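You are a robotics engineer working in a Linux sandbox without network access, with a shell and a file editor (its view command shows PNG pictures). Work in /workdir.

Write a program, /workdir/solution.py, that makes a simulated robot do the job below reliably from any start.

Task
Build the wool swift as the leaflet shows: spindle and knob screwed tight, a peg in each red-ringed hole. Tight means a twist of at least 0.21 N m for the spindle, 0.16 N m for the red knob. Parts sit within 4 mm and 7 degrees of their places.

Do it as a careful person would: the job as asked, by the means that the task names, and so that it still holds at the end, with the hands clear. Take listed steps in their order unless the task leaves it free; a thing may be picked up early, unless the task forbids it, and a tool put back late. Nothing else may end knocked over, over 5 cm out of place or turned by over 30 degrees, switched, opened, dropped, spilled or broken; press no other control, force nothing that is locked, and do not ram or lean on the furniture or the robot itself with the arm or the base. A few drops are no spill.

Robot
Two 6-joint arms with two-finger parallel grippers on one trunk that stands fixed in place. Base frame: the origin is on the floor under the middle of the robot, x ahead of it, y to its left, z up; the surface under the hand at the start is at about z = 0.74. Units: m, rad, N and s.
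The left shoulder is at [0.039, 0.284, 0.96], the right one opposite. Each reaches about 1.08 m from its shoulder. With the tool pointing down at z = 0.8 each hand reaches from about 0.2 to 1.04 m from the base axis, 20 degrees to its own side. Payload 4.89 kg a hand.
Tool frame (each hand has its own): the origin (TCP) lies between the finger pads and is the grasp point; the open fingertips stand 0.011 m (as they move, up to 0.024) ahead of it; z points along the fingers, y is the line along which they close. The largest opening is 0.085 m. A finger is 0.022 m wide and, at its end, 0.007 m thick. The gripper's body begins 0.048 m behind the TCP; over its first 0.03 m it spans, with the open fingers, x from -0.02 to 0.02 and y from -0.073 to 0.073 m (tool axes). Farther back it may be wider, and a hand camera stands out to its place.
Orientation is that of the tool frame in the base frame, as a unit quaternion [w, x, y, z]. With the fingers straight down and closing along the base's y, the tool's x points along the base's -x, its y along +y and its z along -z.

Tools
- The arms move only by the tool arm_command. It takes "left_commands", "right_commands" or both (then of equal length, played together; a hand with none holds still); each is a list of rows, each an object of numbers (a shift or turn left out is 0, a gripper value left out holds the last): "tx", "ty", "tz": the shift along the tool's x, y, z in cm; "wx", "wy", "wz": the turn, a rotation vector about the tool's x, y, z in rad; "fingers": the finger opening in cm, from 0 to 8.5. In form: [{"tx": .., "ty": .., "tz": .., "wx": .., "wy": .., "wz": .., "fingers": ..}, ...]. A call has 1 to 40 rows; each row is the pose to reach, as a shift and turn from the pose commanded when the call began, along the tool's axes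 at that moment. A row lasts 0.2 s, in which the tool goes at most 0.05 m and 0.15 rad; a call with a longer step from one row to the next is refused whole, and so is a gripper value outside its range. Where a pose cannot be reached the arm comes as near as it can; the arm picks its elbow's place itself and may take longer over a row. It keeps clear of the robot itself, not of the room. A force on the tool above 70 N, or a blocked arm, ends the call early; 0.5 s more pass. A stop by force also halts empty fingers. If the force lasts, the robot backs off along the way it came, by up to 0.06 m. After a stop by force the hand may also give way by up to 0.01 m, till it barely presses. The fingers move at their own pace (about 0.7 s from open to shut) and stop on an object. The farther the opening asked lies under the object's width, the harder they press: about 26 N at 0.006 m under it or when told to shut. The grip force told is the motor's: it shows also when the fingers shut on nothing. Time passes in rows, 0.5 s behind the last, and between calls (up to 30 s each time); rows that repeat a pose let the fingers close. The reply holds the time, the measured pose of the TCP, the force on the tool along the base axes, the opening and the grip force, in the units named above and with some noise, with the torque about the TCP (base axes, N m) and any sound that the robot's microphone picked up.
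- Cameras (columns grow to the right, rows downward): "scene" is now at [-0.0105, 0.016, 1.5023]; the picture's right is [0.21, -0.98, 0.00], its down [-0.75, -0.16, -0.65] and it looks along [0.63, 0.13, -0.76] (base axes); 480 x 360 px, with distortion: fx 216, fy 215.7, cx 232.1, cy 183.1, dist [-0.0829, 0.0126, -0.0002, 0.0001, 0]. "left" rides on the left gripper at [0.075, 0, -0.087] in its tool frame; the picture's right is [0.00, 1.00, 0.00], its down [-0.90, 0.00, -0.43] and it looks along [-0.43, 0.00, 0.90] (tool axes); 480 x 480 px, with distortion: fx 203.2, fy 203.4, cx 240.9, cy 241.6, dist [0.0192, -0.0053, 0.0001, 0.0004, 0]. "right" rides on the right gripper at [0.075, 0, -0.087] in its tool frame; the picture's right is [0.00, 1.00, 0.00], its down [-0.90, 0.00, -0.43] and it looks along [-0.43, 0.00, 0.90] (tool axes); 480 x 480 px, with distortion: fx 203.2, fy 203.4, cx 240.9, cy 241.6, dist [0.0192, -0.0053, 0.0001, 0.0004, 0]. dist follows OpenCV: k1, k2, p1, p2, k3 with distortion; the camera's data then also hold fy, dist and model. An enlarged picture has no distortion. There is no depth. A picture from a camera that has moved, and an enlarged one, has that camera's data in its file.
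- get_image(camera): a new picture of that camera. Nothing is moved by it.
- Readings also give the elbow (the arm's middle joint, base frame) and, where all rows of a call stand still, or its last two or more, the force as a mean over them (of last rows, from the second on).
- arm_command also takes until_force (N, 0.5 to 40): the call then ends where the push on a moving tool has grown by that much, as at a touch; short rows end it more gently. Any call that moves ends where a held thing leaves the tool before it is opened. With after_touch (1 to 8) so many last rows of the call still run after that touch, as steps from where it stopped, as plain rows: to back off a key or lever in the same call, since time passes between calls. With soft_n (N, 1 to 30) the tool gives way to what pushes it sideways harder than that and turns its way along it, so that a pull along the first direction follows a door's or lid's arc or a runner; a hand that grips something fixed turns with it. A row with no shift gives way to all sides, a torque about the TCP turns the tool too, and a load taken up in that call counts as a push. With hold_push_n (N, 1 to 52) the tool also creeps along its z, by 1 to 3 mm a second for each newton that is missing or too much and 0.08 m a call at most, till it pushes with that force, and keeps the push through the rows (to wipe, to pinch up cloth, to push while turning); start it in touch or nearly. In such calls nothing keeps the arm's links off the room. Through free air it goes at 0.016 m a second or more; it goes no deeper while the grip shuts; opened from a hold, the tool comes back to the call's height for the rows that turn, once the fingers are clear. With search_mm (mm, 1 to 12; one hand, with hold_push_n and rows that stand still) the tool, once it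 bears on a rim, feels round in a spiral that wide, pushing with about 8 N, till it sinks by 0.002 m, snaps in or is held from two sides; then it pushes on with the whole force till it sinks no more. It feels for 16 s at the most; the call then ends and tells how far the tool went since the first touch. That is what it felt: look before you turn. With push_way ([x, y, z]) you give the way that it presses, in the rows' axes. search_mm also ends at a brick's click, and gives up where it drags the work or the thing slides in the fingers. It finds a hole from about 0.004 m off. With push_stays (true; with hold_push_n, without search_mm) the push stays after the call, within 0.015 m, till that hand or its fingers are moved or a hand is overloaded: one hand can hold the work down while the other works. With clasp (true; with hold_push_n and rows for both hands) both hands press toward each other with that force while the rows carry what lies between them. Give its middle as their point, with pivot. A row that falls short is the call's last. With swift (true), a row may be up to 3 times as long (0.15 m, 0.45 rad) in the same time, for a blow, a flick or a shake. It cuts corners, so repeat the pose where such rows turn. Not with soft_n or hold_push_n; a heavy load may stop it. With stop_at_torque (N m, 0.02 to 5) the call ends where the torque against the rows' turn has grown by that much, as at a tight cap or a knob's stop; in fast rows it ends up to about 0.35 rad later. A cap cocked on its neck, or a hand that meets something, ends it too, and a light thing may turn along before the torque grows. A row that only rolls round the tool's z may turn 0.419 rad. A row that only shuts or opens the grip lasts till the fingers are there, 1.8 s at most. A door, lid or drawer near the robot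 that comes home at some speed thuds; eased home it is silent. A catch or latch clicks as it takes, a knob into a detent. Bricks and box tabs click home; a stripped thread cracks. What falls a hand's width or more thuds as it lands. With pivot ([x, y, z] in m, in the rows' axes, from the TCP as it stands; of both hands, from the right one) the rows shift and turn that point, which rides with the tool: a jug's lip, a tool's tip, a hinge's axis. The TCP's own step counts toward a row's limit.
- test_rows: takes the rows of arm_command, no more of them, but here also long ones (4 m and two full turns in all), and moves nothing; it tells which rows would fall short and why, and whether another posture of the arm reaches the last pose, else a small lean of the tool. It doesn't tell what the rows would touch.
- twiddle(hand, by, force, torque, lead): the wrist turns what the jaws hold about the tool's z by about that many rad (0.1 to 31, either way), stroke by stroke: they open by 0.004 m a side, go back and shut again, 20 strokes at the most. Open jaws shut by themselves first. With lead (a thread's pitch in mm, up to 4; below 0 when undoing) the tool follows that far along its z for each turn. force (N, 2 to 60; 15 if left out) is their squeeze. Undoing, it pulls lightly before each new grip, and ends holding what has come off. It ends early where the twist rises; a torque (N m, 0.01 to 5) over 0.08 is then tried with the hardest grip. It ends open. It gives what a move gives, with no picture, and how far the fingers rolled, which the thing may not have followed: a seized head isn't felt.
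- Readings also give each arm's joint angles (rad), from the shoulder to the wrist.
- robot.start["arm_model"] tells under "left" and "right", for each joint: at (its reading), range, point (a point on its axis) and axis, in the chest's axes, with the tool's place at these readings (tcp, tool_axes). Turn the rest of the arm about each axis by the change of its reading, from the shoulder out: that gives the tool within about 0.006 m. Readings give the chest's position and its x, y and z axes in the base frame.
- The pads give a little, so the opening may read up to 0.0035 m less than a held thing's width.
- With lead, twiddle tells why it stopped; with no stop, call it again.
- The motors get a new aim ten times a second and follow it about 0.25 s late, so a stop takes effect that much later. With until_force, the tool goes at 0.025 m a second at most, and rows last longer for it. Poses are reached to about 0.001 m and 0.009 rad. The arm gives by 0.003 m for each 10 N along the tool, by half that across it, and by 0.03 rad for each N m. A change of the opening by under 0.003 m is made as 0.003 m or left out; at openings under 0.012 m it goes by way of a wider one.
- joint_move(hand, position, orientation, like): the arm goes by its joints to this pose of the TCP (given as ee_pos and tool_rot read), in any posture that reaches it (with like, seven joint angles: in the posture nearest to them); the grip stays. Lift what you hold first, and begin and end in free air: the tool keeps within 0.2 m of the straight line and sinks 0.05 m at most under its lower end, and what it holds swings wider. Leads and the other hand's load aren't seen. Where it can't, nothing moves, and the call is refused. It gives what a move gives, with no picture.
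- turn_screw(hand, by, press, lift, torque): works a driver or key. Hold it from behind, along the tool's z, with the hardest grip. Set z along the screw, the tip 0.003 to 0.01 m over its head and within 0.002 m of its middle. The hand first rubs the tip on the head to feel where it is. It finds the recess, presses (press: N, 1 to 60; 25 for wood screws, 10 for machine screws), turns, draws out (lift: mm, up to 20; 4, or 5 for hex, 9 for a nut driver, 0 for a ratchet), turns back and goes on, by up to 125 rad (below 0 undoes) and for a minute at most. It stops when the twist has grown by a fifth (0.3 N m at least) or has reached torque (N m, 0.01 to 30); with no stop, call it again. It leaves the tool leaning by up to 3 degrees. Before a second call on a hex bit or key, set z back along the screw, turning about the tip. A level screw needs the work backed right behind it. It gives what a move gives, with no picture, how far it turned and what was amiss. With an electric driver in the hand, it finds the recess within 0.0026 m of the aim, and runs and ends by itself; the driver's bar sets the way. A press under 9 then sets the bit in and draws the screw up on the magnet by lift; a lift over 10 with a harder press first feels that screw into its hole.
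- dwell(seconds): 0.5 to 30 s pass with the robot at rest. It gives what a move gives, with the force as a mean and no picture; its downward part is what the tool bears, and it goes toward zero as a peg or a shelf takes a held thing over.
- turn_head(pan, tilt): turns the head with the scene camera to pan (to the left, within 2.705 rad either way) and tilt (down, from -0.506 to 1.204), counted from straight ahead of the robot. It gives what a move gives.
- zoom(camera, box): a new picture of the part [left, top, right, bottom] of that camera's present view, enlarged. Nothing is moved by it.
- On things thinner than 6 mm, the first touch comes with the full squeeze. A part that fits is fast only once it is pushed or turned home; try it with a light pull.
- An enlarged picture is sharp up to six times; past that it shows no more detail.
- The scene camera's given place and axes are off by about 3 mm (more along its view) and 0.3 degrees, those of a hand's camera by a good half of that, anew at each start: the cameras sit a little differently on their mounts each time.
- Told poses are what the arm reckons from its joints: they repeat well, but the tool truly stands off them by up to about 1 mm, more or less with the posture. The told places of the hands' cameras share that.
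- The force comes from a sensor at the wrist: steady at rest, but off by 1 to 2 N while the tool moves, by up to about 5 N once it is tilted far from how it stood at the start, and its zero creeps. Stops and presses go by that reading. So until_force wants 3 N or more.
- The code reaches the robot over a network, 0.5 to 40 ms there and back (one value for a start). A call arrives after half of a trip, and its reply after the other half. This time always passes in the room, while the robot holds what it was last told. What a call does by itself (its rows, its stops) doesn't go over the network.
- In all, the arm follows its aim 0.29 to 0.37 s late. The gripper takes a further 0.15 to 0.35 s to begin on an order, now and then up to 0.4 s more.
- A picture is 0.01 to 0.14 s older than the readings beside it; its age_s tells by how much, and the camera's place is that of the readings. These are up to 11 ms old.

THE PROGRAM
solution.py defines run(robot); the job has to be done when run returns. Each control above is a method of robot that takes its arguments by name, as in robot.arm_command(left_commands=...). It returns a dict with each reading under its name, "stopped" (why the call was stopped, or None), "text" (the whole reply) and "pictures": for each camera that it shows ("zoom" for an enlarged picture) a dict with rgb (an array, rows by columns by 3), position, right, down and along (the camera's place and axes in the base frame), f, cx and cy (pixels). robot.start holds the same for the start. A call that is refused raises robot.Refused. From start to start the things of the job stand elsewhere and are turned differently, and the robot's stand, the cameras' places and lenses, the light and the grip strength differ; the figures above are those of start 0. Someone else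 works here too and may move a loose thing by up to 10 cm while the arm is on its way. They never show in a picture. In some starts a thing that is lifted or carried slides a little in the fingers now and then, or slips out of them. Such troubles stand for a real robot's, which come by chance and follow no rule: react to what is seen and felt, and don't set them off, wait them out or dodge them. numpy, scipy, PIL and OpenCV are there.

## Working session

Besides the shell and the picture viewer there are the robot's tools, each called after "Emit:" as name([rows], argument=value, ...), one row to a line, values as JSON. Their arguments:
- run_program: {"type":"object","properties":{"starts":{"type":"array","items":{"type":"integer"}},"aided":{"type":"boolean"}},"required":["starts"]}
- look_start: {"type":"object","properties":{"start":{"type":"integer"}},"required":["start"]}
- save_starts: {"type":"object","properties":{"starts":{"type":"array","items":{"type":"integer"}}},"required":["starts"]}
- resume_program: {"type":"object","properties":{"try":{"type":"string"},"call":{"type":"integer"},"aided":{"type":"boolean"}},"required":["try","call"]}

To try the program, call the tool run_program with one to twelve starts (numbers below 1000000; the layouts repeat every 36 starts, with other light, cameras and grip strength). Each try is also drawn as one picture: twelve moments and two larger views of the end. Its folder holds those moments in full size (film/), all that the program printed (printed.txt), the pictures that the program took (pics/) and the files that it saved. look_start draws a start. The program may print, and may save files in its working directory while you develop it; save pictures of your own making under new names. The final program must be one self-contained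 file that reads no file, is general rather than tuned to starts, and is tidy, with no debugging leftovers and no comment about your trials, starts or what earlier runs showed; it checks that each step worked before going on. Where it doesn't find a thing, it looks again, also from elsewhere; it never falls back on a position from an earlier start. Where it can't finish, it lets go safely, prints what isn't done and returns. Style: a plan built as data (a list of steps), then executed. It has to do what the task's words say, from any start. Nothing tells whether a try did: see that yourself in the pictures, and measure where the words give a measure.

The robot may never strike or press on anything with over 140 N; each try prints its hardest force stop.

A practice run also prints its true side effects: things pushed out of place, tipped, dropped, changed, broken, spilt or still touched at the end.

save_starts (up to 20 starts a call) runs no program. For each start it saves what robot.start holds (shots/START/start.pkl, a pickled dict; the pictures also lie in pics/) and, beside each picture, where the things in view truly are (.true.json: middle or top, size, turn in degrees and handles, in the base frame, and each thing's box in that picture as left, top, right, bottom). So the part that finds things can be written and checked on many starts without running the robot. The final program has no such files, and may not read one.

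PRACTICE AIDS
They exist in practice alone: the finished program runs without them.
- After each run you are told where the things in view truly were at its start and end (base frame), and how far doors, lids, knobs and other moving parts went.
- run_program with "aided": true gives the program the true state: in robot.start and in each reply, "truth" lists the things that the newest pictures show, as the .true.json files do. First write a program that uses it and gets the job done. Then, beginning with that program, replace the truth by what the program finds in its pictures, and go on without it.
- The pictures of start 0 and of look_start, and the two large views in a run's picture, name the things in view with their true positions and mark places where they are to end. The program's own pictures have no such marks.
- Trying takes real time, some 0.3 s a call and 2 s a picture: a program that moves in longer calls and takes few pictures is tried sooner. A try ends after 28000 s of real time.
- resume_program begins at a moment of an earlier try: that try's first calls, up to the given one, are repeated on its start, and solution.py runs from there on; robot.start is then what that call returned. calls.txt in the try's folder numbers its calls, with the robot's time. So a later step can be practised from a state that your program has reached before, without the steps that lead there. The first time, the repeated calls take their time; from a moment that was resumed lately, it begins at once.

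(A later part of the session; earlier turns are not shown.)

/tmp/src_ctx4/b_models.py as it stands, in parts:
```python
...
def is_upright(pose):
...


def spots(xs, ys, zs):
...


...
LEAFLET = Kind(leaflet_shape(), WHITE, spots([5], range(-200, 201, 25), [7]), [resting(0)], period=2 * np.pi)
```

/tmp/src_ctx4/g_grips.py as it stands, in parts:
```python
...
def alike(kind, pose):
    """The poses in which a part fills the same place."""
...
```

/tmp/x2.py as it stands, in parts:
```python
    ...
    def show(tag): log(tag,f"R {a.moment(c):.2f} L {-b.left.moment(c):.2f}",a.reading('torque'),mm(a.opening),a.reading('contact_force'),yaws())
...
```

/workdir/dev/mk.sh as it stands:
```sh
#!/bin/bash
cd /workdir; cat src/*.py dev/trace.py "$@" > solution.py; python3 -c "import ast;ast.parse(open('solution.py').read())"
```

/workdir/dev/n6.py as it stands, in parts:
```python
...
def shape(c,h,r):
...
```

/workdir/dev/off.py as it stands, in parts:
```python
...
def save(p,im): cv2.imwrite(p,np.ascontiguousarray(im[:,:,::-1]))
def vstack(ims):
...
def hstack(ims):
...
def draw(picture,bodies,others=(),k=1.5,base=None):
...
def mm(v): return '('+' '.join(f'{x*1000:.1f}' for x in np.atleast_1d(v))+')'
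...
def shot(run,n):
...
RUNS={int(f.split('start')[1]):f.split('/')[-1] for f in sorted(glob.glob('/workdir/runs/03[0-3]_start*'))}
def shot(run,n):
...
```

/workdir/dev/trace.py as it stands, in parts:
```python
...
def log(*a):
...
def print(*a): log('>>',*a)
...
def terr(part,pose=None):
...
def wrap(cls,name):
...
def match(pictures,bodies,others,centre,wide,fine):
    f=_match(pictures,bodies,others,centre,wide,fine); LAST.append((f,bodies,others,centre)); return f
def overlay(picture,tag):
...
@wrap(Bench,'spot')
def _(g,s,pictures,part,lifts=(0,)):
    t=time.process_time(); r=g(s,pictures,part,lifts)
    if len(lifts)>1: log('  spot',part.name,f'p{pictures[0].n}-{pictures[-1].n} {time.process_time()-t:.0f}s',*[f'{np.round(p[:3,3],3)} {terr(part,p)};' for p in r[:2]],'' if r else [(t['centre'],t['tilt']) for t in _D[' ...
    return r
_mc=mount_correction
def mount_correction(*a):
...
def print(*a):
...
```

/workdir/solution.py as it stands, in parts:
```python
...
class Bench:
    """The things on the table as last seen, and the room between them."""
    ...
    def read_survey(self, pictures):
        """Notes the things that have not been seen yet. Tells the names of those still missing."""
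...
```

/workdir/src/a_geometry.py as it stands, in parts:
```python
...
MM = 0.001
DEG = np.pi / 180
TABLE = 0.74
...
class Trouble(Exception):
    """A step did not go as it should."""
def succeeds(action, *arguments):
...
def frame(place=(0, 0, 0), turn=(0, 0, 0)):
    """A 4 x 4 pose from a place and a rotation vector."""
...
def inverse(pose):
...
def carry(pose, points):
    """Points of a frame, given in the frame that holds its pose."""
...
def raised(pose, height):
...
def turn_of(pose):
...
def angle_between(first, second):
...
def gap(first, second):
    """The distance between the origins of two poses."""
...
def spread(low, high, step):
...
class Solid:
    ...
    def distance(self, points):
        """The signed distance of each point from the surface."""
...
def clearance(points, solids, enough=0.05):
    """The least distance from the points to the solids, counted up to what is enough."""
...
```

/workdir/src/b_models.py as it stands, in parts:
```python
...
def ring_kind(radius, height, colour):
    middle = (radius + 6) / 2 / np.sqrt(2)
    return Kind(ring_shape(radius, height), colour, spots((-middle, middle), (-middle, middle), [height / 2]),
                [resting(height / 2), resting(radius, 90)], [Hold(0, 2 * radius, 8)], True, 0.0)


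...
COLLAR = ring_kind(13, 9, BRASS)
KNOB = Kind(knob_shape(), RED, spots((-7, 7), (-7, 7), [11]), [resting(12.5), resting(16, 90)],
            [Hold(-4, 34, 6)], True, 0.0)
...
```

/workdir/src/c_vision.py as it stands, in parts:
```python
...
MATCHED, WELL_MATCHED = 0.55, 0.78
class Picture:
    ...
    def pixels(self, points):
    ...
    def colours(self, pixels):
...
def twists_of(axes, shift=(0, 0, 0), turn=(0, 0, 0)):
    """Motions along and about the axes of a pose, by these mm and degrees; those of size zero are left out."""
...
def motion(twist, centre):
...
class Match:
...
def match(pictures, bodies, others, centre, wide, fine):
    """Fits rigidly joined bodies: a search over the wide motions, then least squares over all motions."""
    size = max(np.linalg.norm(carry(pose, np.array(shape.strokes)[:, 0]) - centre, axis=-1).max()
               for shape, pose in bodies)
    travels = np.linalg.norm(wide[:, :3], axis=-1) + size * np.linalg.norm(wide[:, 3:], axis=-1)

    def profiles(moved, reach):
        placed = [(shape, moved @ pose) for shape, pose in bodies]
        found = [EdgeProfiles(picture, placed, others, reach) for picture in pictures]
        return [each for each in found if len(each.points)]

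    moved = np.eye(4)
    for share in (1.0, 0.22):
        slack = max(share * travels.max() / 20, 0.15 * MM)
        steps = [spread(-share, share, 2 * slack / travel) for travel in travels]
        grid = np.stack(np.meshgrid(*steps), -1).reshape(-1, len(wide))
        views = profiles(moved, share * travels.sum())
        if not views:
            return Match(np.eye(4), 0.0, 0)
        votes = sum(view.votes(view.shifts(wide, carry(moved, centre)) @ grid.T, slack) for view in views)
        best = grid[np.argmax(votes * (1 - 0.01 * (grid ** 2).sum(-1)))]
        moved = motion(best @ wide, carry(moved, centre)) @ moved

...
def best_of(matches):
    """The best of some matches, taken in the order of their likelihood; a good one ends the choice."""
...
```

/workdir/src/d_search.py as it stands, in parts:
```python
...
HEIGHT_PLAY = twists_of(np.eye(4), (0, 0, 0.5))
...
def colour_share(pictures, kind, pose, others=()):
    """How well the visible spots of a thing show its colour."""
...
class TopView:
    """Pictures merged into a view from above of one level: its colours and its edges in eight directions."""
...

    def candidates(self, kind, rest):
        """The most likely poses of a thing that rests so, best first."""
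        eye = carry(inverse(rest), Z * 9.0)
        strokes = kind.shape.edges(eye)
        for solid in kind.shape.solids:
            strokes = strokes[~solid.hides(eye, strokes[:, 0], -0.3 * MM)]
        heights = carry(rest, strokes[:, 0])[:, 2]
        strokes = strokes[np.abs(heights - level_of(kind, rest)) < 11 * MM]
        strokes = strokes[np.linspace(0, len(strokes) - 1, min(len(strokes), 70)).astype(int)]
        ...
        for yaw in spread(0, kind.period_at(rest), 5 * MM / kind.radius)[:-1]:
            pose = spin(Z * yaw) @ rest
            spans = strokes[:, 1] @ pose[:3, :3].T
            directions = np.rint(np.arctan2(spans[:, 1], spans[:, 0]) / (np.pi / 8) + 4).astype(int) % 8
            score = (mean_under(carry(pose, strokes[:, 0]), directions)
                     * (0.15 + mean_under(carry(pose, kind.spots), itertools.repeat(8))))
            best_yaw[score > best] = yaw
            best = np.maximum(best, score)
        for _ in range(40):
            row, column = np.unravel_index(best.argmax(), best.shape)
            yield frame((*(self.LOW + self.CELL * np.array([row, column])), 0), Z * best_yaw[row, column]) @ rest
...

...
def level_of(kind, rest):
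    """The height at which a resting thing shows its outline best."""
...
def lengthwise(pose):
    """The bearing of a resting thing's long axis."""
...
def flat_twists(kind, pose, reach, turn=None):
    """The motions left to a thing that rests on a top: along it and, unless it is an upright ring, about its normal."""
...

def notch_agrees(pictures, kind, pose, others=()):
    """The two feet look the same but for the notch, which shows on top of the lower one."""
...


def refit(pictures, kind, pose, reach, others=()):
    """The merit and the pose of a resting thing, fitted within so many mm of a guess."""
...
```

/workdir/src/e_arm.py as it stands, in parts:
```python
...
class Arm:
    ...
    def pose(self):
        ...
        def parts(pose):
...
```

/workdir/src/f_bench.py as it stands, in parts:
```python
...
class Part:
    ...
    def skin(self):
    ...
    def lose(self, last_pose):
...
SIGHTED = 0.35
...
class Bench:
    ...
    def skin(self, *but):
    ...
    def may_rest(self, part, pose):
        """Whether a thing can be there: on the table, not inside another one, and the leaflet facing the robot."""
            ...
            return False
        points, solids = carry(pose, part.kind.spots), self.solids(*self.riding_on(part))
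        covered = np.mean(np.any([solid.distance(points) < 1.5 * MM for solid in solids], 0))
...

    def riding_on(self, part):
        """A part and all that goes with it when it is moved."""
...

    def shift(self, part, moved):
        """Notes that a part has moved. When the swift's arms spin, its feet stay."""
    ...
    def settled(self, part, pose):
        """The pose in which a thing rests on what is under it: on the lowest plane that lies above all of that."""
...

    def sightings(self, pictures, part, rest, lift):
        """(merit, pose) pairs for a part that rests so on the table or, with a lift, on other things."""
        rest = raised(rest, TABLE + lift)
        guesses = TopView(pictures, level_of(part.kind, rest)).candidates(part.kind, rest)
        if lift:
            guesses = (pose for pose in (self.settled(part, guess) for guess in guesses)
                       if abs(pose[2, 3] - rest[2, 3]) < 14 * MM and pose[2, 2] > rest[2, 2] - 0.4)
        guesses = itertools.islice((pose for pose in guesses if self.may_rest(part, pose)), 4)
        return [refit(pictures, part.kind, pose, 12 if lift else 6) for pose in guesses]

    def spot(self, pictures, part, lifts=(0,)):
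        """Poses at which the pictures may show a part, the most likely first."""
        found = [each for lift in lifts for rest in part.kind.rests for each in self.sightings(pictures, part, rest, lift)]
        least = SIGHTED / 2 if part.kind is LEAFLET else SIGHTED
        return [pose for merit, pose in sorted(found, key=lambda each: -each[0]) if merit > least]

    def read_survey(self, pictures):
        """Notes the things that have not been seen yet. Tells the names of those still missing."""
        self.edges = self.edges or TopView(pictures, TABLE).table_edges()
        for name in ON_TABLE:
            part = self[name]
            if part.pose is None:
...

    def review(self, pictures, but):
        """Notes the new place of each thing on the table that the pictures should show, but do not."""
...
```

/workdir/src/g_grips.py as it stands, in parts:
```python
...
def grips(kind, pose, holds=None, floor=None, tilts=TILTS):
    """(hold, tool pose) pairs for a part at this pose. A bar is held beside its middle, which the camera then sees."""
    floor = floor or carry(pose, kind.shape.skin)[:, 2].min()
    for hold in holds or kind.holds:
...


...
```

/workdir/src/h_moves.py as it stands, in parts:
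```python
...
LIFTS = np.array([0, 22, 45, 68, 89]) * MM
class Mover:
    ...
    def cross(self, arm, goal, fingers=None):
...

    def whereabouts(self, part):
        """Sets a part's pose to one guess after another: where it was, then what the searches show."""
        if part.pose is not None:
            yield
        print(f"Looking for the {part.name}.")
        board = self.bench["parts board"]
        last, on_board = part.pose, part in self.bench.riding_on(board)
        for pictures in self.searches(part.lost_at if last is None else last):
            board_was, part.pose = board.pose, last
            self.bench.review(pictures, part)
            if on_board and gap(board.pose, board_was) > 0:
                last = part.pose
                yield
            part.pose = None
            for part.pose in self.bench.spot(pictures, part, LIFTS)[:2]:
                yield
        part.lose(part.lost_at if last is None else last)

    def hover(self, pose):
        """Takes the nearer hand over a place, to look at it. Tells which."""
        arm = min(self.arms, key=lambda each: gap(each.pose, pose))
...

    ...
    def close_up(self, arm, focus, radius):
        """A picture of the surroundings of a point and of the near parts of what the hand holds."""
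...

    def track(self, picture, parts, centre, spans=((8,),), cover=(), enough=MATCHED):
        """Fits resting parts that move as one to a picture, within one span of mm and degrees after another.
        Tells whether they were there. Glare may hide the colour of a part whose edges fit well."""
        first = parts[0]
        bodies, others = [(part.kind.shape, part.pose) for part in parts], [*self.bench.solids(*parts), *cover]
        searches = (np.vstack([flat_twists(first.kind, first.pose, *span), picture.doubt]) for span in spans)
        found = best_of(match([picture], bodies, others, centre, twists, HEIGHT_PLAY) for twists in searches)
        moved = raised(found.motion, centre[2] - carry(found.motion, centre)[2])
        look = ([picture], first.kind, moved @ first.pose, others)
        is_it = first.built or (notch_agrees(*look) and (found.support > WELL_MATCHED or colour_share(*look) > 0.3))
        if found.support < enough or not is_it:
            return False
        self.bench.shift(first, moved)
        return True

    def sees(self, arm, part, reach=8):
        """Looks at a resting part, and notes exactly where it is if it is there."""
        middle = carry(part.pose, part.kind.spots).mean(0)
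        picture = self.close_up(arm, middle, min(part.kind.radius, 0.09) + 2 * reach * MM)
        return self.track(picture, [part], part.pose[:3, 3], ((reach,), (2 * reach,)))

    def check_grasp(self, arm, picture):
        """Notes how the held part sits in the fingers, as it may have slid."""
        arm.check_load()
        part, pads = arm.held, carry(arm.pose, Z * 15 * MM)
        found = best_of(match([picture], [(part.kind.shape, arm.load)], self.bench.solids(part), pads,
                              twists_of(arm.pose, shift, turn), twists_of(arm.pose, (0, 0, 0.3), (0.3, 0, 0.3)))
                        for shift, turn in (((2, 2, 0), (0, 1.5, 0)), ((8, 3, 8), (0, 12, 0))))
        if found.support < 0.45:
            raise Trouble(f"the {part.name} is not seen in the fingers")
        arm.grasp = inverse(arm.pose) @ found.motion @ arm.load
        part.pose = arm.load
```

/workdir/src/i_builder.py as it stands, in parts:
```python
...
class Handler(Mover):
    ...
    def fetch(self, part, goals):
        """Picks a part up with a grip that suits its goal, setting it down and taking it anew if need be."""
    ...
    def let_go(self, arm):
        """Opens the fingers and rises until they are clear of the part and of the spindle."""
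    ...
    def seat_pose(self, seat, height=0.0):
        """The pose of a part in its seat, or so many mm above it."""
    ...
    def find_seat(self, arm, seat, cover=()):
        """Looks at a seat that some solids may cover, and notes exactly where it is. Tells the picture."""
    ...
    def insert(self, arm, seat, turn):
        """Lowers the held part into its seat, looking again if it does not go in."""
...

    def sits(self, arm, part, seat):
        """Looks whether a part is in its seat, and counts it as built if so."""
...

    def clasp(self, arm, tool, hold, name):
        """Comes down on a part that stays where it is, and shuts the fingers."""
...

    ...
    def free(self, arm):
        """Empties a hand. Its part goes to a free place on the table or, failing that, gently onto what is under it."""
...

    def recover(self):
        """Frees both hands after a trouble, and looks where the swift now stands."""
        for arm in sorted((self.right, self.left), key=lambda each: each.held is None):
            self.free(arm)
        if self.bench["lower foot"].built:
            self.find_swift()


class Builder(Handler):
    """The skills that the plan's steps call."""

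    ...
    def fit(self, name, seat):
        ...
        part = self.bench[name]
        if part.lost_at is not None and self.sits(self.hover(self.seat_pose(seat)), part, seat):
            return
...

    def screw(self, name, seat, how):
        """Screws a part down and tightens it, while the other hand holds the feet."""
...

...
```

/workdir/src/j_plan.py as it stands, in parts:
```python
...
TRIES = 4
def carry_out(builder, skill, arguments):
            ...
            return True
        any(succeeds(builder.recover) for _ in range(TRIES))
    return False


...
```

View /workdir/dev/a.png

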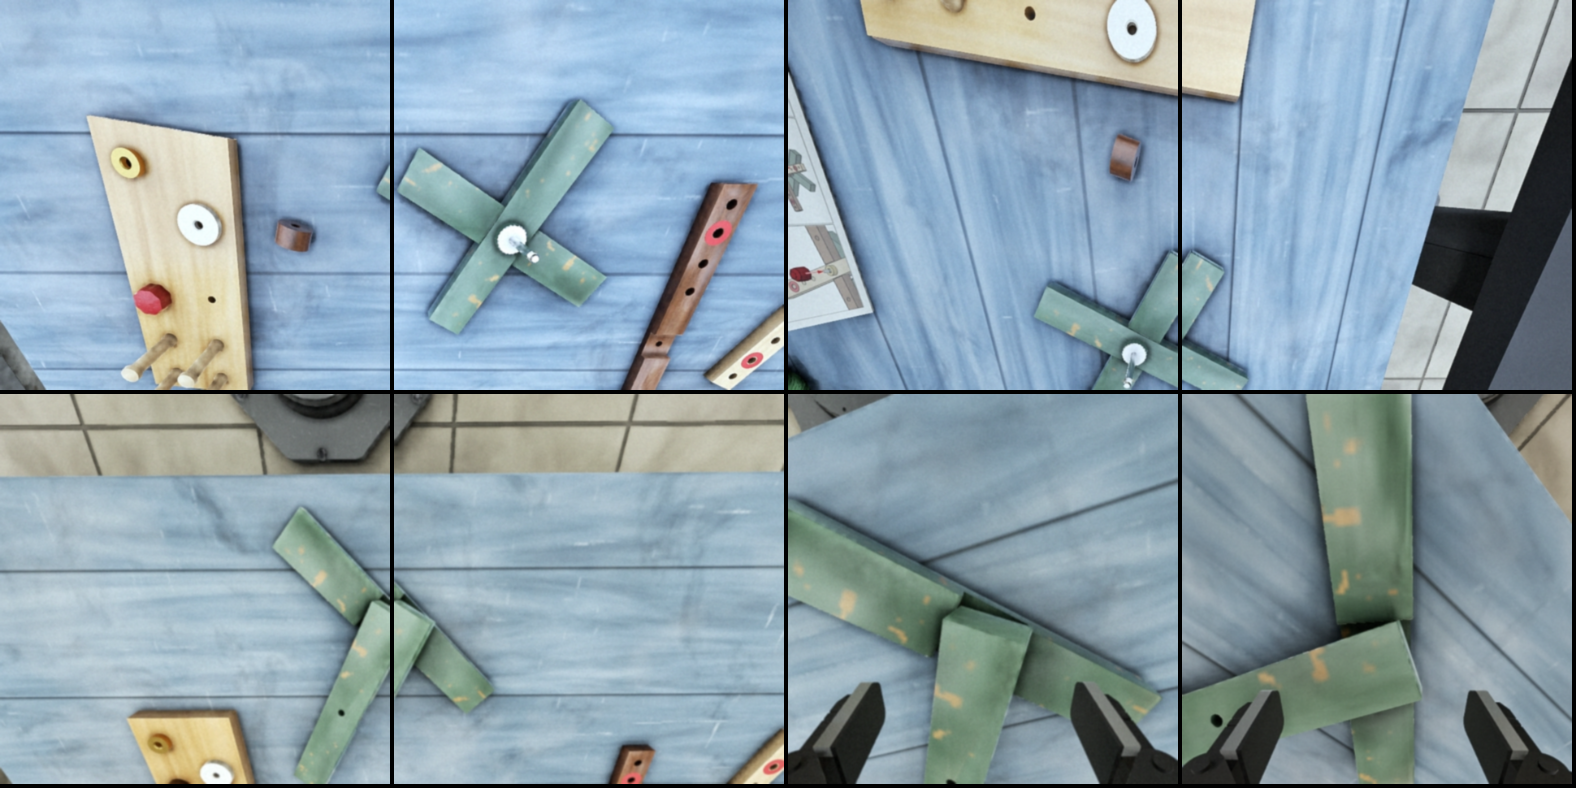

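```bash
cd /workdir; python3 - <<'E'
import re,glob,collections,numpy as np
D=collections.defaultdict(list)
for f in glob.glob('runs/03[1-4]_*/log.txt'):
    for l in open(f):
        m=re.search(r'track ov\d+ (.*?) (OK|NO) ([\d.]+)/\d+ .*err\((.*?)\)',l)
        if m:
            e=np.linalg.norm([float(x) for x in m[4].split()]); n=re.sub(r' \d','',m[1]); D[n,e<5].append(float(m[3]))
for k in sorted(D): v=np.sort(D[k]); print(k,len(v),v[:6] if k[1] else v[-4:],np.median(v))
E
```

```text
('bearing ring', np.False_) 1 [0.11] 0.11
('bearing ring', np.True_) 45 [0.94 0.94 0.95 0.95 0.95 0.96] 1.0
('collar', np.False_) 4 [0.25 0.26 0.26 0.51] 0.26
('collar', np.True_) 47 [0.96 0.97 0.97 0.97 0.97 0.97] 1.0
('dark arm', np.True_) 183 [0.68 0.74 0.77 0.8  0.81 0.81] 0.94
('knob', np.False_) 1 [0.16] 0.16
('knob', np.True_) 45 [0.86 0.88 0.89 0.9  0.9  0.9 ] 0.94
('lower foot', np.False_) 5 [0.29 0.46 0.53 0.54] 0.46
('lower foot', np.True_) 302 [0.32 0.33 0.35 0.36 0.37 0.37] 0.92
('pale arm', np.False_) 2 [0.23 0.27] 0.25
('pale arm', np.True_) 197 [0.76 0.78 0.79 0.82 0.86 0.86] 1.0
('peg', np.False_) 21 [0.47 0.53 0.59 0.69] 0.32
('peg', np.True_) 168 [0.62 0.63 0.69 0.7  0.73 0.73] 0.89
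('spacer', np.False_) 25 [0.52 0.54 0.57 0.6 ] 0.42
('spacer', np.True_) 47 [0.97 0.97 0.98 0.98 0.98 0.98] 1.0
('spindle', np.False_) 5 [0.16 0.34 0.35 0.46] 0.34
('spindle', np.True_) 64 [0.59 0.77 0.79 0.82 0.84 0.84] 0.93
('upper foot', np.False_) 4 [0.   0.11 0.31 0.49] 0.21
('upper foot', np.True_) 125 [0.18 0.4  0.44 0.44 0.49 0.68] 0.98
```

```bash
cd /workdir; cat > dev/sub.py <<'E'
def sub(f,a,b):
    p=f'/workdir/src/{f}.py'; s=open(p).read(); assert s.count(a)==1,(f,a,s.count(a)); open(p,'w').write(s.replace(a,b))
def between(f,a,b,new):
    p=f'/workdir/src/{f}.py'; s=open(p).read(); i=s.index(a); j=s.index(b,i); open(p,'w').write(s[:i]+new+s[j:])
E
cd dev; python3 - <<'E'
from sub import *
between('c_vision','    size = max(np.linalg.norm(carry(pose','    def profiles(','''    points = np.vstack([carry(pose, np.array(shape.strokes)[:, 0]) for shape, pose in bodies]) - centre
    travels = np.linalg.norm(wide[:, None, :3] + np.cross(wide[:, None, 3:], points), axis=-1).max(-1)
    fineness, shares = (20, (1.0, 0.22)) if len(wide) < 5 else (6, (1.0, 0.5, 0.25, 0.12))

''')
sub('c_vision','''    for share in (1.0, 0.22):
        slack = max(share * travels.max() / 20, 0.15 * MM)''','''    for share in shares:
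        slack = max(share * travels.max() / fineness, 0.15 * MM)''')
sub('c_vision','steps = [spread(-share, share, 2 * slack / travel) for travel in travels]','steps = [spread(-share, share, 2.001 * slack / travel) for travel in travels]')
sub('d_search','def notch_agrees(','''def loose_twists(kind, pose, reach):
    """All motions of a thing that may lie askew, each moving its outline by up to so many mm."""
    points = np.array(kind.shape.strokes)[:, 0]
    turns = [reach * MM / np.linalg.norm(np.cross(points, axis), axis=-1).max() / DEG for axis in (X, Y, Z)]
    return twists_of(pose, (reach, reach, reach), np.minimum(turns, 25) * (1, 1, not kind.is_round))


def notch_agrees(''')
sub('b_models','spots((-middle, middle), (-middle, middle), [height / 2])','spots((-middle, middle), (-middle, middle), [height / 4])')
sub('b_models','spots((-7, 7), (-7, 7), [11])','spots((-7, 7), (-7, 7), [4])')
between('f_bench','        points, solids = carry(pose, part.kind.spots), self.solids(','    def riding_on','''        placed, riding = Part(part.name, part.kind, pose), self.riding_on(part)
        others = [other for other in self.parts.values() if other.pose is not None and other not in riding]
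        solids = self.solids(*riding)
        covered = np.mean(np.any([solid.distance(carry(pose, part.kind.spots)) < 1.5 * MM for solid in solids], 0))
        depths = [clearance(placed.skin(), solids)] + [clearance(other.skin(), placed.solids()) for other in others]
        return covered < 0.3 and min(depths) > -5 * MM

''')
between('h_moves','    def sees(','    def check_grasp','''    def sees(self, arm, part, reach=8):
        """Looks at a resting part, and notes exactly where it is if it is there. One that fell may lie askew."""
        kind, middle = part.kind, carry(part.pose, part.kind.spots).mean(0)
        picture = self.close_up(arm, middle, min(kind.radius, 0.09) + 2 * reach * MM)
        spans, enough = ((reach,), (2 * reach,)), 0.7 if kind.is_round and not kind.has_tip else MATCHED
        if part.lost_at is None:
            return self.track(picture, [part], part.pose[:3, 3], spans, enough=enough)
        if self.track(picture, [part], part.pose[:3, 3], spans, enough=WELL_MATCHED):
            return True
        others = self.bench.solids(part)
        found = match([picture], [(kind.shape, part.pose)], others, middle, loose_twists(kind, part.pose, 9), HEIGHT_PLAY)
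        if found.support < enough or colour_share([picture], kind, found.motion @ part.pose, others) < 0.3:
            return False
        part.pose = found.motion @ part.pose
        return True

''')
sub('g_grips','floor = floor or carry(pose, kind.shape.skin)[:, 2].min()','floor = floor or max(carry(pose, kind.shape.skin)[:, 2].min(), TABLE)')
between('i_builder','    def sits(','    def clasp(','''    def confirm(self, arm, part, seat):
        """Looks whether a part is in its seat, and counts it as built if so."""
        seated = Part(part.name, part.kind, self.seat_pose(seat, seat.thread))
        picture = self.find_seat(arm, seat, seated.solids())
        goal = seated.pose = self.seat_pose(seat, seat.thread)
        if not self.track(picture, [seated], goal[:3, 3], ((4,),)) or gap(seated.pose, goal) > 2.5 * MM:
            raise Trouble(f"the {part.name} does not sit in its place")
        part.pose, part.built = goal, True

''')
between('i_builder','        if part.lost_at is not None and self.sits(','    def screw(','''        lost_there = part.pose is None and np.linalg.norm((part.lost_at - self.seat_pose(seat))[:2, 3]) < 0.04
        if lost_there and succeeds(self.confirm, self.hover(self.seat_pose(seat)), part, seat):
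            return
        move = self.fetch(part, lambda: alike(part.kind, self.seat_pose(seat, seat.thread)))
        self.insert(move.arm, seat, inverse(self.seat_pose(seat, seat.thread)) @ move.goal)
        self.let_go(move.arm)
        part.lose(part.pose)
        self.confirm(move.arm, part, seat)

''')
between('i_builder','    def recover(','class Builder','''    def recover(self):
        """Frees both hands after a trouble, and looks where the swift now stands. Tells whether they are free."""
        arms = sorted((self.right, self.left), key=lambda each: each.held is None)
        are_free = all([any(succeeds(self.free, arm) for _ in range(3)) for arm in arms])
        if are_free and self.bench["lower foot"].built:
            succeeds(self.find_swift)
        return are_free


''')
sub('j_plan','''        any(succeeds(builder.recover) for _ in range(TRIES))
''','''        if not builder.recover():
            break
''')
E
cat > o3.py <<'E'
from off import *
ims=[]
for n in (124,133,144):
    P=shot('034_start15',n); part=P.bench['upper foot']; k=part.kind; t=time.time()
    f=match([P],[(k.shape,part.pose)],P.bench.solids(part),carry(part.pose,k.spots).mean(0),loose_twists(k,part.pose,9),HEIGHT_PLAY); p=f.motion@part.pose
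    print(n,f'{f.support:.2f}',p[:3,3],'tilt',angle_between(p[:3,2],Z)/DEG,'from',angle_between(part.pose[:3,2],Z)/DEG,f'{time.time()-t:.1f}s'); ims.append(draw(P,[(k.shape,p)],P.bench.solids(part),k=1.0))
for ns in (range(74,78),range(78,86)):
    pics=[shot('034_start18',n) for n in ns]; b=pics[0].bench; b.edges=(.29,-.56,.75); part=b['spacer']; part.pose=None
    F=sorted([e for l in LIFTS for r in part.kind.rests for e in b.sightings(pics,part,r,l)],key=lambda e:-e[0])
    print([(round(m,2),p[:3,3].round(3),is_upright(p)) for m,p in F[:4]])
save('a.png',hstack(ims))
E
python3 o3.py
```

```text
124 0.88 [0.5881 0.1008 0.7684] tilt 18.247450089868178 from 7.511551223261645 0.4s
133 0.37 [0.5848 0.105  0.774 ] tilt 3.8925324703341713 from 13.440163489540915 0.3s
144 0.77 [0.5881 0.1004 0.7696] tilt 15.934759990910054 from 7.811738640500038 0.3s
[(0.51, array([0.698, 0.289, 0.761]), np.False_), (0.49, array([0.54 , 0.28 , 0.777]), np.False_), (0.48, array([0.54 , 0.287, 0.769]), np.True_), (0.44, array([0.545, 0.283, 0.759]), np.False_)]
[(0.5, array([0.631, 0.317, 0.769]), np.True_), (0.48, array([0.725, 0.315, 0.76 ]), np.True_), (0.47, array([0.584, 0.32 , 0.777]), np.False_), (0.45, array([0.597, 0.319, 0.769]), np.True_)]
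```

```bash
cd /workdir/dev; cat > o4.py <<'E'
from off import *
pics=[shot('034_start18',n) for n in range(74,78)]; b=pics[0].bench; b.edges=(.29,-.56,.75); part=b['spacer']; part.pose=None; k=part.kind
rest=raised(k.rests[1],TABLE); C=list(TopView(pics,level_of(k,rest)).candidates(k,rest))
print([(i,c[:3,3].round(3),b.may_rest(part,c),round(lengthwise(c)/DEG)) for i,c in enumerate(C) if abs(c[1,3]+.15)<.03 and abs(c[0,3]-.58)<.03]); print([c[:2,3].round(2) for c in C[:12]])
ims=[]
for yaw in (-18,-108):
    p=frame((.58,-.15,TABLE),Z*yaw*DEG)@k.rests[1]
    for P in (pics[0],pics[2]):
        m,q=refit([P],k,p,6); c=P.colours(P.pixels(carry(q,k.spots))[None])[0]+.02
        print(yaw,round(m,2),round(colour_share([P],k,q),2),np.log(c[:,0]/c[:,1]).round(2),np.log(c[:,2]/c[:,1]).round(2),c[:,1].round(2))
        px=P.pixels(q[:3,3])*4; ims.append(draw(P,[(k.shape,q)],k=4)[int(px[1])-150:int(px[1])+150,int(px[0])-150:int(px[0])+150])
save('a.png',hstack(ims))
E
python3 o4.py
```

```text
[]
[array([0.63, 0.3 ]), array([0.66, 0.3 ]), array([0.68, 0.3 ]), array([0.56, 0.28]), array([0.76, 0.28]), array([0.58, 0.28]), array([0.67, 0.31]), array([0.59, 0.29]), array([0.7 , 0.29]), array([0.53, 0.3 ]), array([0.54, 0.28]), array([0.64, 0.3 ])]
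-18 0.38 0.52 [0.11 0.35 0.11 0.39] [-0.   -0.26  0.03 -0.26] [0.63 0.33 0.6  0.28]
-18 0.37 0.51 [0.1  0.35 0.09 0.35] [-0.   -0.2   0.01 -0.24] [0.61 0.31 0.61 0.33]
-108 0.02 0.03 [ 0.07  0.12 -0.02  0.13] [0.08 0.01 0.17 0.01] [0.43 0.55 0.27 0.42]
-108 0.0 0.0 [0.07 0.1  0.02 0.09] [0.04 0.02 0.06 0.01] [0.56 0.5  0.56 0.51]
```

View /workdir/dev/a.png

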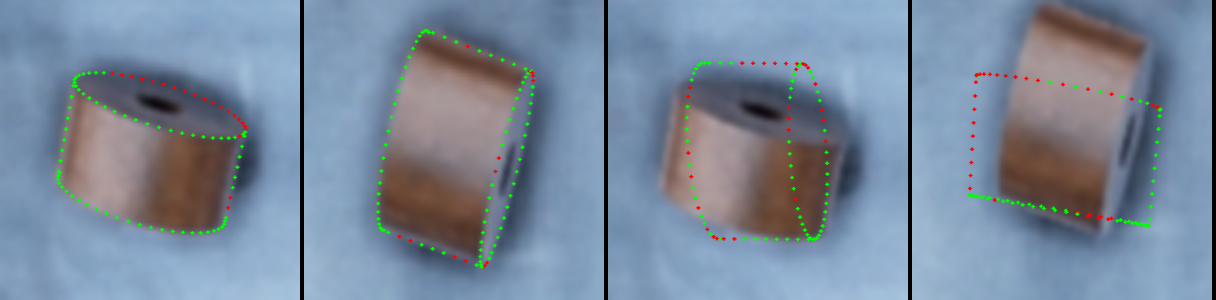

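```bash
cd /workdir/dev; python3 - <<'E'
from sub import *
sub('d_search','for _ in range(40):','for _ in range(200):')
between('f_bench','    def sightings(','    def read_survey','''    def sightings(self, pictures, part, rest, lift):
        """(merit, pose) pairs for a part that rests so on the table or, with a lift, on other things."""
        rest = raised(rest, TABLE + lift)
        guesses = TopView(pictures, level_of(part.kind, rest)).candidates(part.kind, rest)
        if lift:
            pairs = ((guess, self.settled(part, guess)) for guess in itertools.islice(guesses, 40))
            guesses = (pose for guess, pose in pairs if abs(pose[2, 3] - guess[2, 3]) < 14 * MM
                       and np.linalg.norm(turn_of(pose @ inverse(guess))) < 24 * DEG)
        guesses = itertools.islice((pose for pose in guesses if self.may_rest(part, pose)), 4)
        return [refit(pictures, part.kind, pose, 12 if lift else 6) for pose in guesses]

    def spot(self, pictures, part, lifts=(0,), near=None):
        """Poses at which the pictures may show a part, the most likely first."""
        least, found = SIGHTED if near is None and part.kind is not LEAFLET else SIGHTED / 2, []
        for lift, rest in itertools.product(lifts, part.kind.rests):
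            for merit, pose in self.sightings(pictures, part, rest, lift):
                oddness = 1 + 0.6 * bool(lift) + (0 if near is None else gap(pose, near) / 0.4)
                found += [(merit / oddness, pose)] * (merit > least)
        return [pose for _, pose in sorted(found, key=lambda each: -each[0])]

''')
between('h_moves','    def whereabouts(','    def hover(','''    def whereabouts(self, part):
        """Sets a part's pose to one guess after another: where it was, then what the searches show."""
        if part.pose is not None:
            yield
        print(f"Looking for the {part.name}.")
        board = self.bench["parts board"]
        known, on_board = part.pose, part in self.bench.riding_on(board)
        last = part.lost_at if known is None else known
        for pictures in self.searches(last):
            board_was, part.pose = board.pose, known
            self.bench.review(pictures, part)
            if on_board and gap(board.pose, board_was) > 0:
                known = last = part.pose
                yield
            part.lose(last)
            for part.pose in self.bench.spot(pictures, part, LIFTS, last)[:3]:
                yield
        part.lose(last)

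''')
between('h_moves','    def track(','    def check_grasp','''    def track(self, picture, parts, centre, spans=((8,),), cover=(), enough=MATCHED):
        """Fits resting parts that move as one to a picture, within one span of mm and degrees after another.
        Tells whether they were there."""
        first = parts[0]
        bodies, others = [(part.kind.shape, part.pose) for part in parts], [*self.bench.solids(*parts), *cover]
        searches = (np.vstack([flat_twists(first.kind, first.pose, *span), picture.doubt]) for span in spans)
        found = best_of(match([picture], bodies, others, centre, twists, HEIGHT_PLAY) for twists in searches)
        moved = raised(found.motion, centre[2] - carry(found.motion, centre)[2])
        is_there = found.support > enough and (first.built or looks_right(picture, first, found, others))
        if is_there:
            self.bench.shift(first, moved)
        return is_there

    def sees(self, arm, part, reach=8):
        """Looks at a resting part, and notes exactly where it is if it is there. One that was lost may lie askew."""
        kind, middle = part.kind, carry(part.pose, part.kind.spots).mean(0)
        picture = self.close_up(arm, middle, min(kind.radius, 0.09) + 2 * reach * MM)
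        enough = 0.7 if kind.is_round and not kind.has_tip else MATCHED
        follow = functools.partial(self.track, picture, [part], part.pose[:3, 3], ((reach,), (2 * reach,)))
        if part.lost_at is None or arm.correction is None:
            return follow(enough=enough)
        if follow(enough=WELL_MATCHED):
            return True
        others = self.bench.solids(part)
        found = match([picture], [(kind.shape, part.pose)], others, middle, loose_twists(kind, part.pose, 10), HEIGHT_PLAY)
        is_there = found.support > enough and looks_right(picture, part, found, others)
        if is_there:
            part.pose = found.motion @ part.pose
        return is_there

''')
sub('d_search','def refit(','''def looks_right(picture, part, found, others):
    """Whether a match shows the part and not something like it. Glare may hide the colour of one that fits well."""
    look = ([picture], part.kind, found.motion @ part.pose, others)
    return notch_agrees(*look) and (found.support > WELL_MATCHED or colour_share(*look) > 0.3)


def refit(''')
t=open('/workdir/dev/trace.py').read()
t=t.replace("def _(g,s,pictures,part,lifts=(0,)):\n    t=time.process_time(); r=g(s,pictures,part,lifts)","def _(g,s,pictures,part,lifts=(0,),near=None):\n    t=time.process_time(); r=g(s,pictures,part,lifts,near)")
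t=t.replace("_mc=mount_correction","""@wrap(Mover,'sees')
def _(g,s,arm,part,*a):
    r=g(s,arm,part,*a)
    if LAST and len(getattr(LAST[-1][0],'dims',[]))>4: log('  loose',part.name,r,f'{LAST[-1][0].support:.2f}',f'tilt {angle_between(part.pose[:3,2],Z)/DEG:.0f}',terr(part))
    return r
_mc=mount_correction""").replace("LAST.append((f,bodies,others,centre))","f.dims=wide; LAST.append((f,bodies,others,centre))")
open('/workdir/dev/trace.py','w').write(t)
E
cat > o3.py <<'E'
from off import *
for ns in (range(74,78),range(78,86),range(89,99)):
    pics=[shot('034_start18',n) for n in ns]; b=pics[0].bench; b.edges=(.29,-.56,.75); part=b['spacer']; part.pose=None; t=time.time()
    print([(p[:3,3].round(3),is_upright(p)) for p in b.spot(pics,part,LIFTS,frame((.58,-.047,.9)))[:3]],f'{time.time()-t:.0f}s')
E
python3 o3.py; cd ..; grep -n "def spot" -A8 src/f_bench.py | head -3; dev/mk.sh dev/drop.py
```

```text
[(array([0.545, 0.283, 0.759]), np.False_), (array([0.54 , 0.28 , 0.777]), np.False_), (array([0.54 , 0.287, 0.769]), np.True_)] 6s
[(array([ 0.577, -0.149,  0.759]), np.False_), (array([ 0.582, -0.149,  0.751]), np.True_), (array([0.631, 0.317, 0.769]), np.True_)] 11s
[(array([0.756, 0.299, 0.769]), np.True_), (array([0.846, 0.29 , 0.777]), np.False_), (array([0.604, 0.291, 0.777]), np.False_)] 14s
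117:    def spot(self, pictures, part, lifts=(0,), near=None):
118-        """Poses at which the pictures may show a part, the most likely first."""
119-        least, found = SIGHTED if near is None and part.kind is not LEAFLET else SIGHTED / 2, []
```

```bash
cd /workdir/dev; cat > o4.py <<'E'
from off import *
for ns in (range(74,78),range(89,99)):
    pics=[shot('034_start18',n) for n in ns]; b=pics[0].bench; b.edges=(.29,-.56,.75); part=b['spacer']; part.pose=None; k=part.kind
    rest=raised(k.rests[1],TABLE); C=list(TopView(pics,level_of(k,rest)).candidates(k,rest))
    ok=[(i,c[:2,3].round(2).tolist()) for i,c in enumerate(C) if b.may_rest(part,c)]
    print(len(ok),ok[:12]); print([(i,c[:2,3].round(3),round(lengthwise(c)/DEG),refit(pics,k,c,6)[0]) for i,c in enumerate(C) if abs(c[1,3]+.15)<.03 and abs(c[0,3]-.58)<.03])
print(b['dark arm'].pose[:3,3],lengthwise(b['dark arm'].pose)/DEG)
E
python3 o4.py
```

```text
38 [(3, [0.56, 0.28]), (4, [0.76, 0.28]), (5, [0.58, 0.28]), (10, [0.54, 0.28]), (12, [0.6, 0.28]), (14, [0.62, 0.28]), (27, [0.68, 0.28]), (31, [0.67, 0.28]), (44, [0.75, 0.27]), (46, [0.75, -0.39]), (53, [0.58, -0.15]), (57, [0.7, 0.27])]
[(53, array([ 0.585, -0.147]), 90, 0.43443108039671985), (62, array([ 0.576, -0.162]), -103, 0.1554036890539415), (91, array([ 0.588, -0.135]), -103, 0.21750363948502033), (124, array([ 0.567, -0.153]), -116, 0.013687763353361585), (130, array([ 0.57 , -0.174]), 154, 4.5211127046835103e-07), (137, array([ 0.576, -0.138]), 64, 0.13048066160594513), (138, array([ 0.588, -0.165]), -103, 0.21050970533484378), (150, array([ 0.597, -0.144]), 77, 1.1671314934876126e-16), (152, array([ 0.582, -0.177]), 64, 1.2114340658665556e-10), (186, array([ 0.579, -0.126]), -167, 0.28599994644031806)]
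24 [(46, [0.57, 0.55]), (53, [0.56, 0.56]), (58, [0.54, 0.56]), (61, [0.52, 0.57]), (70, [0.51, 0.58]), (72, [1.11, -0.17]), (73, [1.11, -0.23]), (81, [0.58, 0.55]), (88, [0.69, 0.5]), (89, [1.04, 0.63]), (104, [1.11, -0.15]), (107, [0.57, 0.28])]
[]
[0.7264 0.3072 0.749 ] -0.28090769644971003
```

```bash
cd /workdir/dev; python3 - <<'E'
from sub import *
sub('d_search','''    def candidates(self''','''    def blank(self, points):
        """Gives the surroundings of these points the colour of no part."""
        cells = np.clip(np.rint((points[:, :2] - self.LOW) / self.CELL).astype(int), 0, np.array(self.steepness.shape) - 1)
        taken = np.zeros(self.steepness.shape, np.uint8)
        taken[tuple(cells.T)] = 1
        self.rgb[cv2.dilate(taken, np.ones((5, 5), np.uint8)) > 0] = (0, 0, 1)

    def candidates(self''')
sub('f_bench','''        guesses = TopView(pictures, level_of(part.kind, rest)).candidates(part.kind, rest)
''','''        view, is_lost = TopView(pictures, level_of(part.kind, rest)), part.lost_at is not None
        if is_lost and not lift:
            view.blank(self.skin(*self.riding_on(part)))
        guesses = view.candidates(part.kind, rest)
''')
sub('f_bench','if self.may_rest(part, pose)), 4)','if self.may_rest(part, pose)), 8 if is_lost and not lift else 4)')
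sub('d_search','for _ in range(200):','for _ in range(80):')
E
sed -i 's/part.pose=None; t=/part.lose(frame((.58,-.047,.9))); t=/' o3.py; python3 o3.py; cd ..;  dev/mk.sh dev/drop.py
```

```text
[(array([ 0.582, -0.145,  0.759]), np.False_), (array([0.622, 0.281, 0.759]), np.False_), (array([0.545, 0.283, 0.759]), np.False_)] 7s
[(array([ 0.577, -0.149,  0.759]), np.False_), (array([ 0.582, -0.149,  0.751]), np.True_), (array([0.631, 0.317, 0.769]), np.True_)] 12s
[(array([0.756, 0.299, 0.769]), np.True_), (array([0.846, 0.29 , 0.777]), np.False_), (array([0.604, 0.291, 0.777]), np.False_)] 14s
```

Emit:
run_program(starts=[15,18,37,38], aided=true)

```text
start 15: the program ran to its end; ended at 22 s after 14 calls; force stops 0; side effects: none; picture: runs/035_start15/film.png
truly, at the start (base frame, m): lower foot middle [0.864, 0.263, 0.753], turned 139.0 degrees; upper foot middle [0.652, 0.064, 0.753], turned 155.0 degrees; wooden spacer middle [0.716, -0.145, 0.775], turned -90.0 degrees; bearing ring middle [0.686, -0.083, 0.768], turned -90.0 degrees; dark arm middle [0.859, 0.479, 0.749], turned 1.0 degrees; pale arm middle [0.831, 0.628, 0.749], turned -16.0 degrees; brass collar middle [0.636, -0.145, 0.768], turned -90.0 degrees; peg middle [0.896, -0.083, 0.798], turned -90.0 degrees; peg middle [0.896, -0.143, 0.798], turned -90.0 degrees; peg middle [0.841, -0.083, 0.798], turned -90.0 degrees; peg middle [0.841, -0.143, 0.798], turned -90.0 degrees; spindle middle [0.827, -0.246, 0.753], turned -36.0 degrees; red knob middle [0.781, -0.148, 0.776], turned -90.0 degrees; parts board middle [0.761, -0.113, 0.752], turned -90.0 degrees
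truly, at the end (base frame, m): lower foot middle [0.864, 0.263, 0.753], turned 139.0 degrees; upper foot middle [0.652, 0.064, 0.753], turned 155.0 degrees; wooden spacer middle [0.716, -0.145, 0.775], turned -90.0 degrees; bearing ring middle [0.686, -0.083, 0.768], turned -90.0 degrees; dark arm middle [0.859, 0.479, 0.749], turned 1.0 degrees; pale arm middle [0.831, 0.628, 0.749], turned -16.0 degrees; brass collar middle [0.636, -0.145, 0.768], turned -90.0 degrees; peg middle [0.896, -0.083, 0.798], turned -90.0 degrees; peg middle [0.896, -0.143, 0.798], turned -90.0 degrees; peg middle [0.841, -0.083, 0.798], turned -90.0 degrees; peg middle [0.841, -0.143, 0.798], turned -90.0 degrees; spindle middle [0.827, -0.246, 0.753], turned -36.0 degrees; red knob middle [0.781, -0.148, 0.776], turned -90.0 degrees; parts board middle [0.761, -0.113, 0.752], turned -90.0 degrees; leaflet middle [1.037, -0.103, 0.873], turned -89.0 degrees
0 troubles; TypeError: can't multiply sequence by non-int of type 'numpy.bool'

start 18: the program ran to its end; ended at 22 s after 14 calls; force stops 0; side effects: none; picture: runs/035_start18/film.png
truly, at the start (base frame, m): lower foot middle [0.784, 0.024, 0.753], turned -94.0 degrees; upper foot middle [0.49, 0.1, 0.753], turned 58.0 degrees; wooden spacer middle [0.588, -0.313, 0.775], turned -98.0 degrees; bearing ring middle [0.567, -0.247, 0.768], turned -98.0 degrees; dark arm middle [0.726, 0.304, 0.749], turned 0.0 degrees; pale arm middle [0.611, 0.499, 0.749], turned -25.0 degrees; brass collar middle [0.508, -0.301, 0.768], turned -98.0 degrees; peg middle [0.775, -0.277, 0.798], turned -98.0 degrees; peg middle [0.766, -0.336, 0.798], turned -98.0 degrees; peg middle [0.72, -0.269, 0.798], turned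 -98.0 degrees; peg middle [0.712, -0.328, 0.798], turned -98.0 degrees; spindle middle [0.665, -0.074, 0.753], turned 3.0 degrees; red knob middle [0.652, -0.325, 0.776], turned -98.0 degrees; parts board middle [0.637, -0.287, 0.752], turned -98.0 degrees
truly, at the end (base frame, m): lower foot middle [0.784, 0.024, 0.753], turned -94.0 degrees; upper foot middle [0.49, 0.1, 0.753], turned 58.0 degrees; wooden spacer middle [0.588, -0.313, 0.775], turned -98.0 degrees; bearing ring middle [0.567, -0.247, 0.768], turned -98.0 degrees; dark arm middle [0.726, 0.304, 0.749], turned 0.0 degrees; pale arm middle [0.611, 0.499, 0.749], turned -25.0 degrees; brass collar middle [0.508, -0.301, 0.768], turned -98.0 degrees; peg middle [0.775, -0.277, 0.798], turned -98.0 degrees; peg middle [0.766, -0.336, 0.798], turned -98.0 degrees; peg middle [0.72, -0.269, 0.798], turned -98.0 degrees; peg middle [0.712, -0.328, 0.798], turned -98.0 degrees; spindle middle [0.665, -0.074, 0.753], turned 3.0 degrees; red knob middle [0.652, -0.325, 0.776], turned -98.0 degrees; leaflet middle [1.004, -0.192, 0.873], turned -94.0 degrees; parts board middle [0.637, -0.287, 0.752], turned -98.0 degrees
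0 troubles; TypeError: can't multiply sequence by non-int of type 'numpy.bool'

start 37: the program ran to its end; ended at 22 s after 14 calls; force stops 0; side effects: none; picture: runs/035_start37/film.png
truly, at the start (base frame, m): lower foot middle [0.813, 0.265, 0.753], turned -166.0 degrees; upper foot middle [0.719, 0.091, 0.753], turned -34.0 degrees; wooden spacer middle [0.669, -0.144, 0.775], turned -90.0 degrees; bearing ring middle [0.638, -0.082, 0.768], turned -90.0 degrees; dark arm middle [0.878, 0.43, 0.749], turned 9.0 degrees; pale arm middle [0.822, 0.638, 0.749], turned 5.0 degrees; brass collar middle [0.589, -0.145, 0.768], turned -90.0 degrees; peg middle [0.848, -0.081, 0.798], turned -90.0 degrees; peg middle [0.849, -0.141, 0.798], turned -90.0 degrees; peg middle [0.793, -0.081, 0.798], turned -90.0 degrees; peg middle [0.794, -0.141, 0.798], turned -90.0 degrees; spindle middle [0.842, -0.254, 0.753], turned -178.0 degrees; red knob middle [0.734, -0.146, 0.776], turned -90.0 degrees; parts board middle [0.713, -0.112, 0.752], turned -90.0 degrees
truly, at the end (base frame, m): lower foot middle [0.813, 0.265, 0.753], turned -166.0 degrees; upper foot middle [0.719, 0.091, 0.753], turned -34.0 degrees; wooden spacer middle [0.669, -0.144, 0.775], turned -90.0 degrees; bearing ring middle [0.638, -0.082, 0.768], turned -90.0 degrees; dark arm middle [0.878, 0.43, 0.749], turned 9.0 degrees; pale arm middle [0.822, 0.638, 0.749], turned 5.0 degrees; brass collar middle [0.589, -0.145, 0.768], turned -90.0 degrees; peg middle [0.848, -0.081, 0.798], turned -90.0 degrees; peg middle [0.849, -0.141, 0.798], turned -90.0 degrees; peg middle [0.793, -0.081, 0.798], turned -90.0 degrees; peg middle [0.794, -0.141, 0.798], turned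 -90.0 degrees; spindle middle [0.842, -0.254, 0.753], turned -178.0 degrees; red knob middle [0.734, -0.146, 0.776], turned -90.0 degrees; parts board middle [0.713, -0.112, 0.752], turned -90.0 degrees; leaflet middle [1.066, -0.058, 0.873], turned -91.0 degrees
0 troubles; TypeError: can't multiply sequence by non-int of type 'numpy.bool'

start 38: the program ran to its end; ended at 22 s after 14 calls; force stops 0; side effects: none; picture: runs/035_start38/film.png
truly, at the start (base frame, m): lower foot middle [0.874, 0.146, 0.753], turned -99.0 degrees; upper foot middle [0.749, 0.161, 0.753], turned 106.0 degrees; wooden spacer middle [0.699, -0.274, 0.775], turned -96.0 degrees; bearing ring middle [0.676, -0.209, 0.768], turned -96.0 degrees; dark arm middle [0.692, 0.367, 0.749], turned 171.0 degrees; pale arm middle [0.821, 0.487, 0.749], turned -5.0 degrees; brass collar middle [0.62, -0.265, 0.768], turned -96.0 degrees; peg middle [0.885, -0.231, 0.798], turned -96.0 degrees; peg middle [0.879, -0.29, 0.798], turned -96.0 degrees; peg middle [0.83, -0.225, 0.798], turned -96.0 degrees; peg middle [0.824, -0.285, 0.798], turned -96.0 degrees; spindle middle [0.846, -0.09, 0.753], turned -24.0 degrees; red knob middle [0.764, -0.283, 0.776], turned -96.0 degrees; parts board middle [0.747, -0.247, 0.752], turned -96.0 degrees
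truly, at the end (base frame, m): lower foot middle [0.874, 0.146, 0.753], turned -99.0 degrees; upper foot middle [0.749, 0.161, 0.753], turned 106.0 degrees; wooden spacer middle [0.699, -0.274, 0.775], turned -96.0 degrees; bearing ring middle [0.676, -0.209, 0.768], turned -96.0 degrees; dark arm middle [0.692, 0.367, 0.749], turned 171.0 degrees; pale arm middle [0.821, 0.487, 0.749], turned -5.0 degrees; brass collar middle [0.62, -0.265, 0.768], turned -96.0 degrees; peg middle [0.885, -0.231, 0.798], turned -96.0 degrees; peg middle [0.879, -0.29, 0.798], turned -96.0 degrees; peg middle [0.83, -0.225, 0.798], turned -96.0 degrees; peg middle [0.824, -0.285, 0.798], turned -96.0 degrees; spindle middle [0.846, -0.09, 0.753], turned -24.0 degrees; red knob middle [0.764, -0.283, 0.776], turned -96.0 degrees; parts board middle [0.747, -0.247, 0.752], turned -96.0 degrees; leaflet middle [1.06, -0.233, 0.873], turned -93.0 degrees
0 troubles; TypeError: can't multiply sequence by non-int of type 'numpy.bool'
```

```bash
cd /workdir/dev; python3 - <<'E'
from sub import *
sub('f_bench','''                found += [(merit / oddness, pose)] * (merit > least)
''','''                if merit > least:
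                    found.append((merit / oddness, pose))
''')
E
python3 - <<'E'
from off import *
pics=[shot(RUNS[15],n) for n in range(1,9)]; b=Bench(); print(b.read_survey(pics),b['leaflet'].pose[:2,3]); b.review(pics,None)
for name in ('upper foot','peg 1','knob','spindle'):
    p=b[name]; was=p.pose; p.lose(was); print(name,[round(gap(q,was),3) for q in b.spot(pics,p,LIFTS,was)[:3]]); p.pose=was
E
cd ..; dev/mk.sh dev/drop.py; python3 -m pyflakes solution.py 2>/dev/null | head
```

```text
[] [ 0.9423 -0.1068]
upper foot [0.0, 0.047, 0.039]
peg 1 [0.507, 0.547, 0.5]
knob [0.016, 0.672, 0.666]
spindle [0.0, 0.056, 0.278]
```

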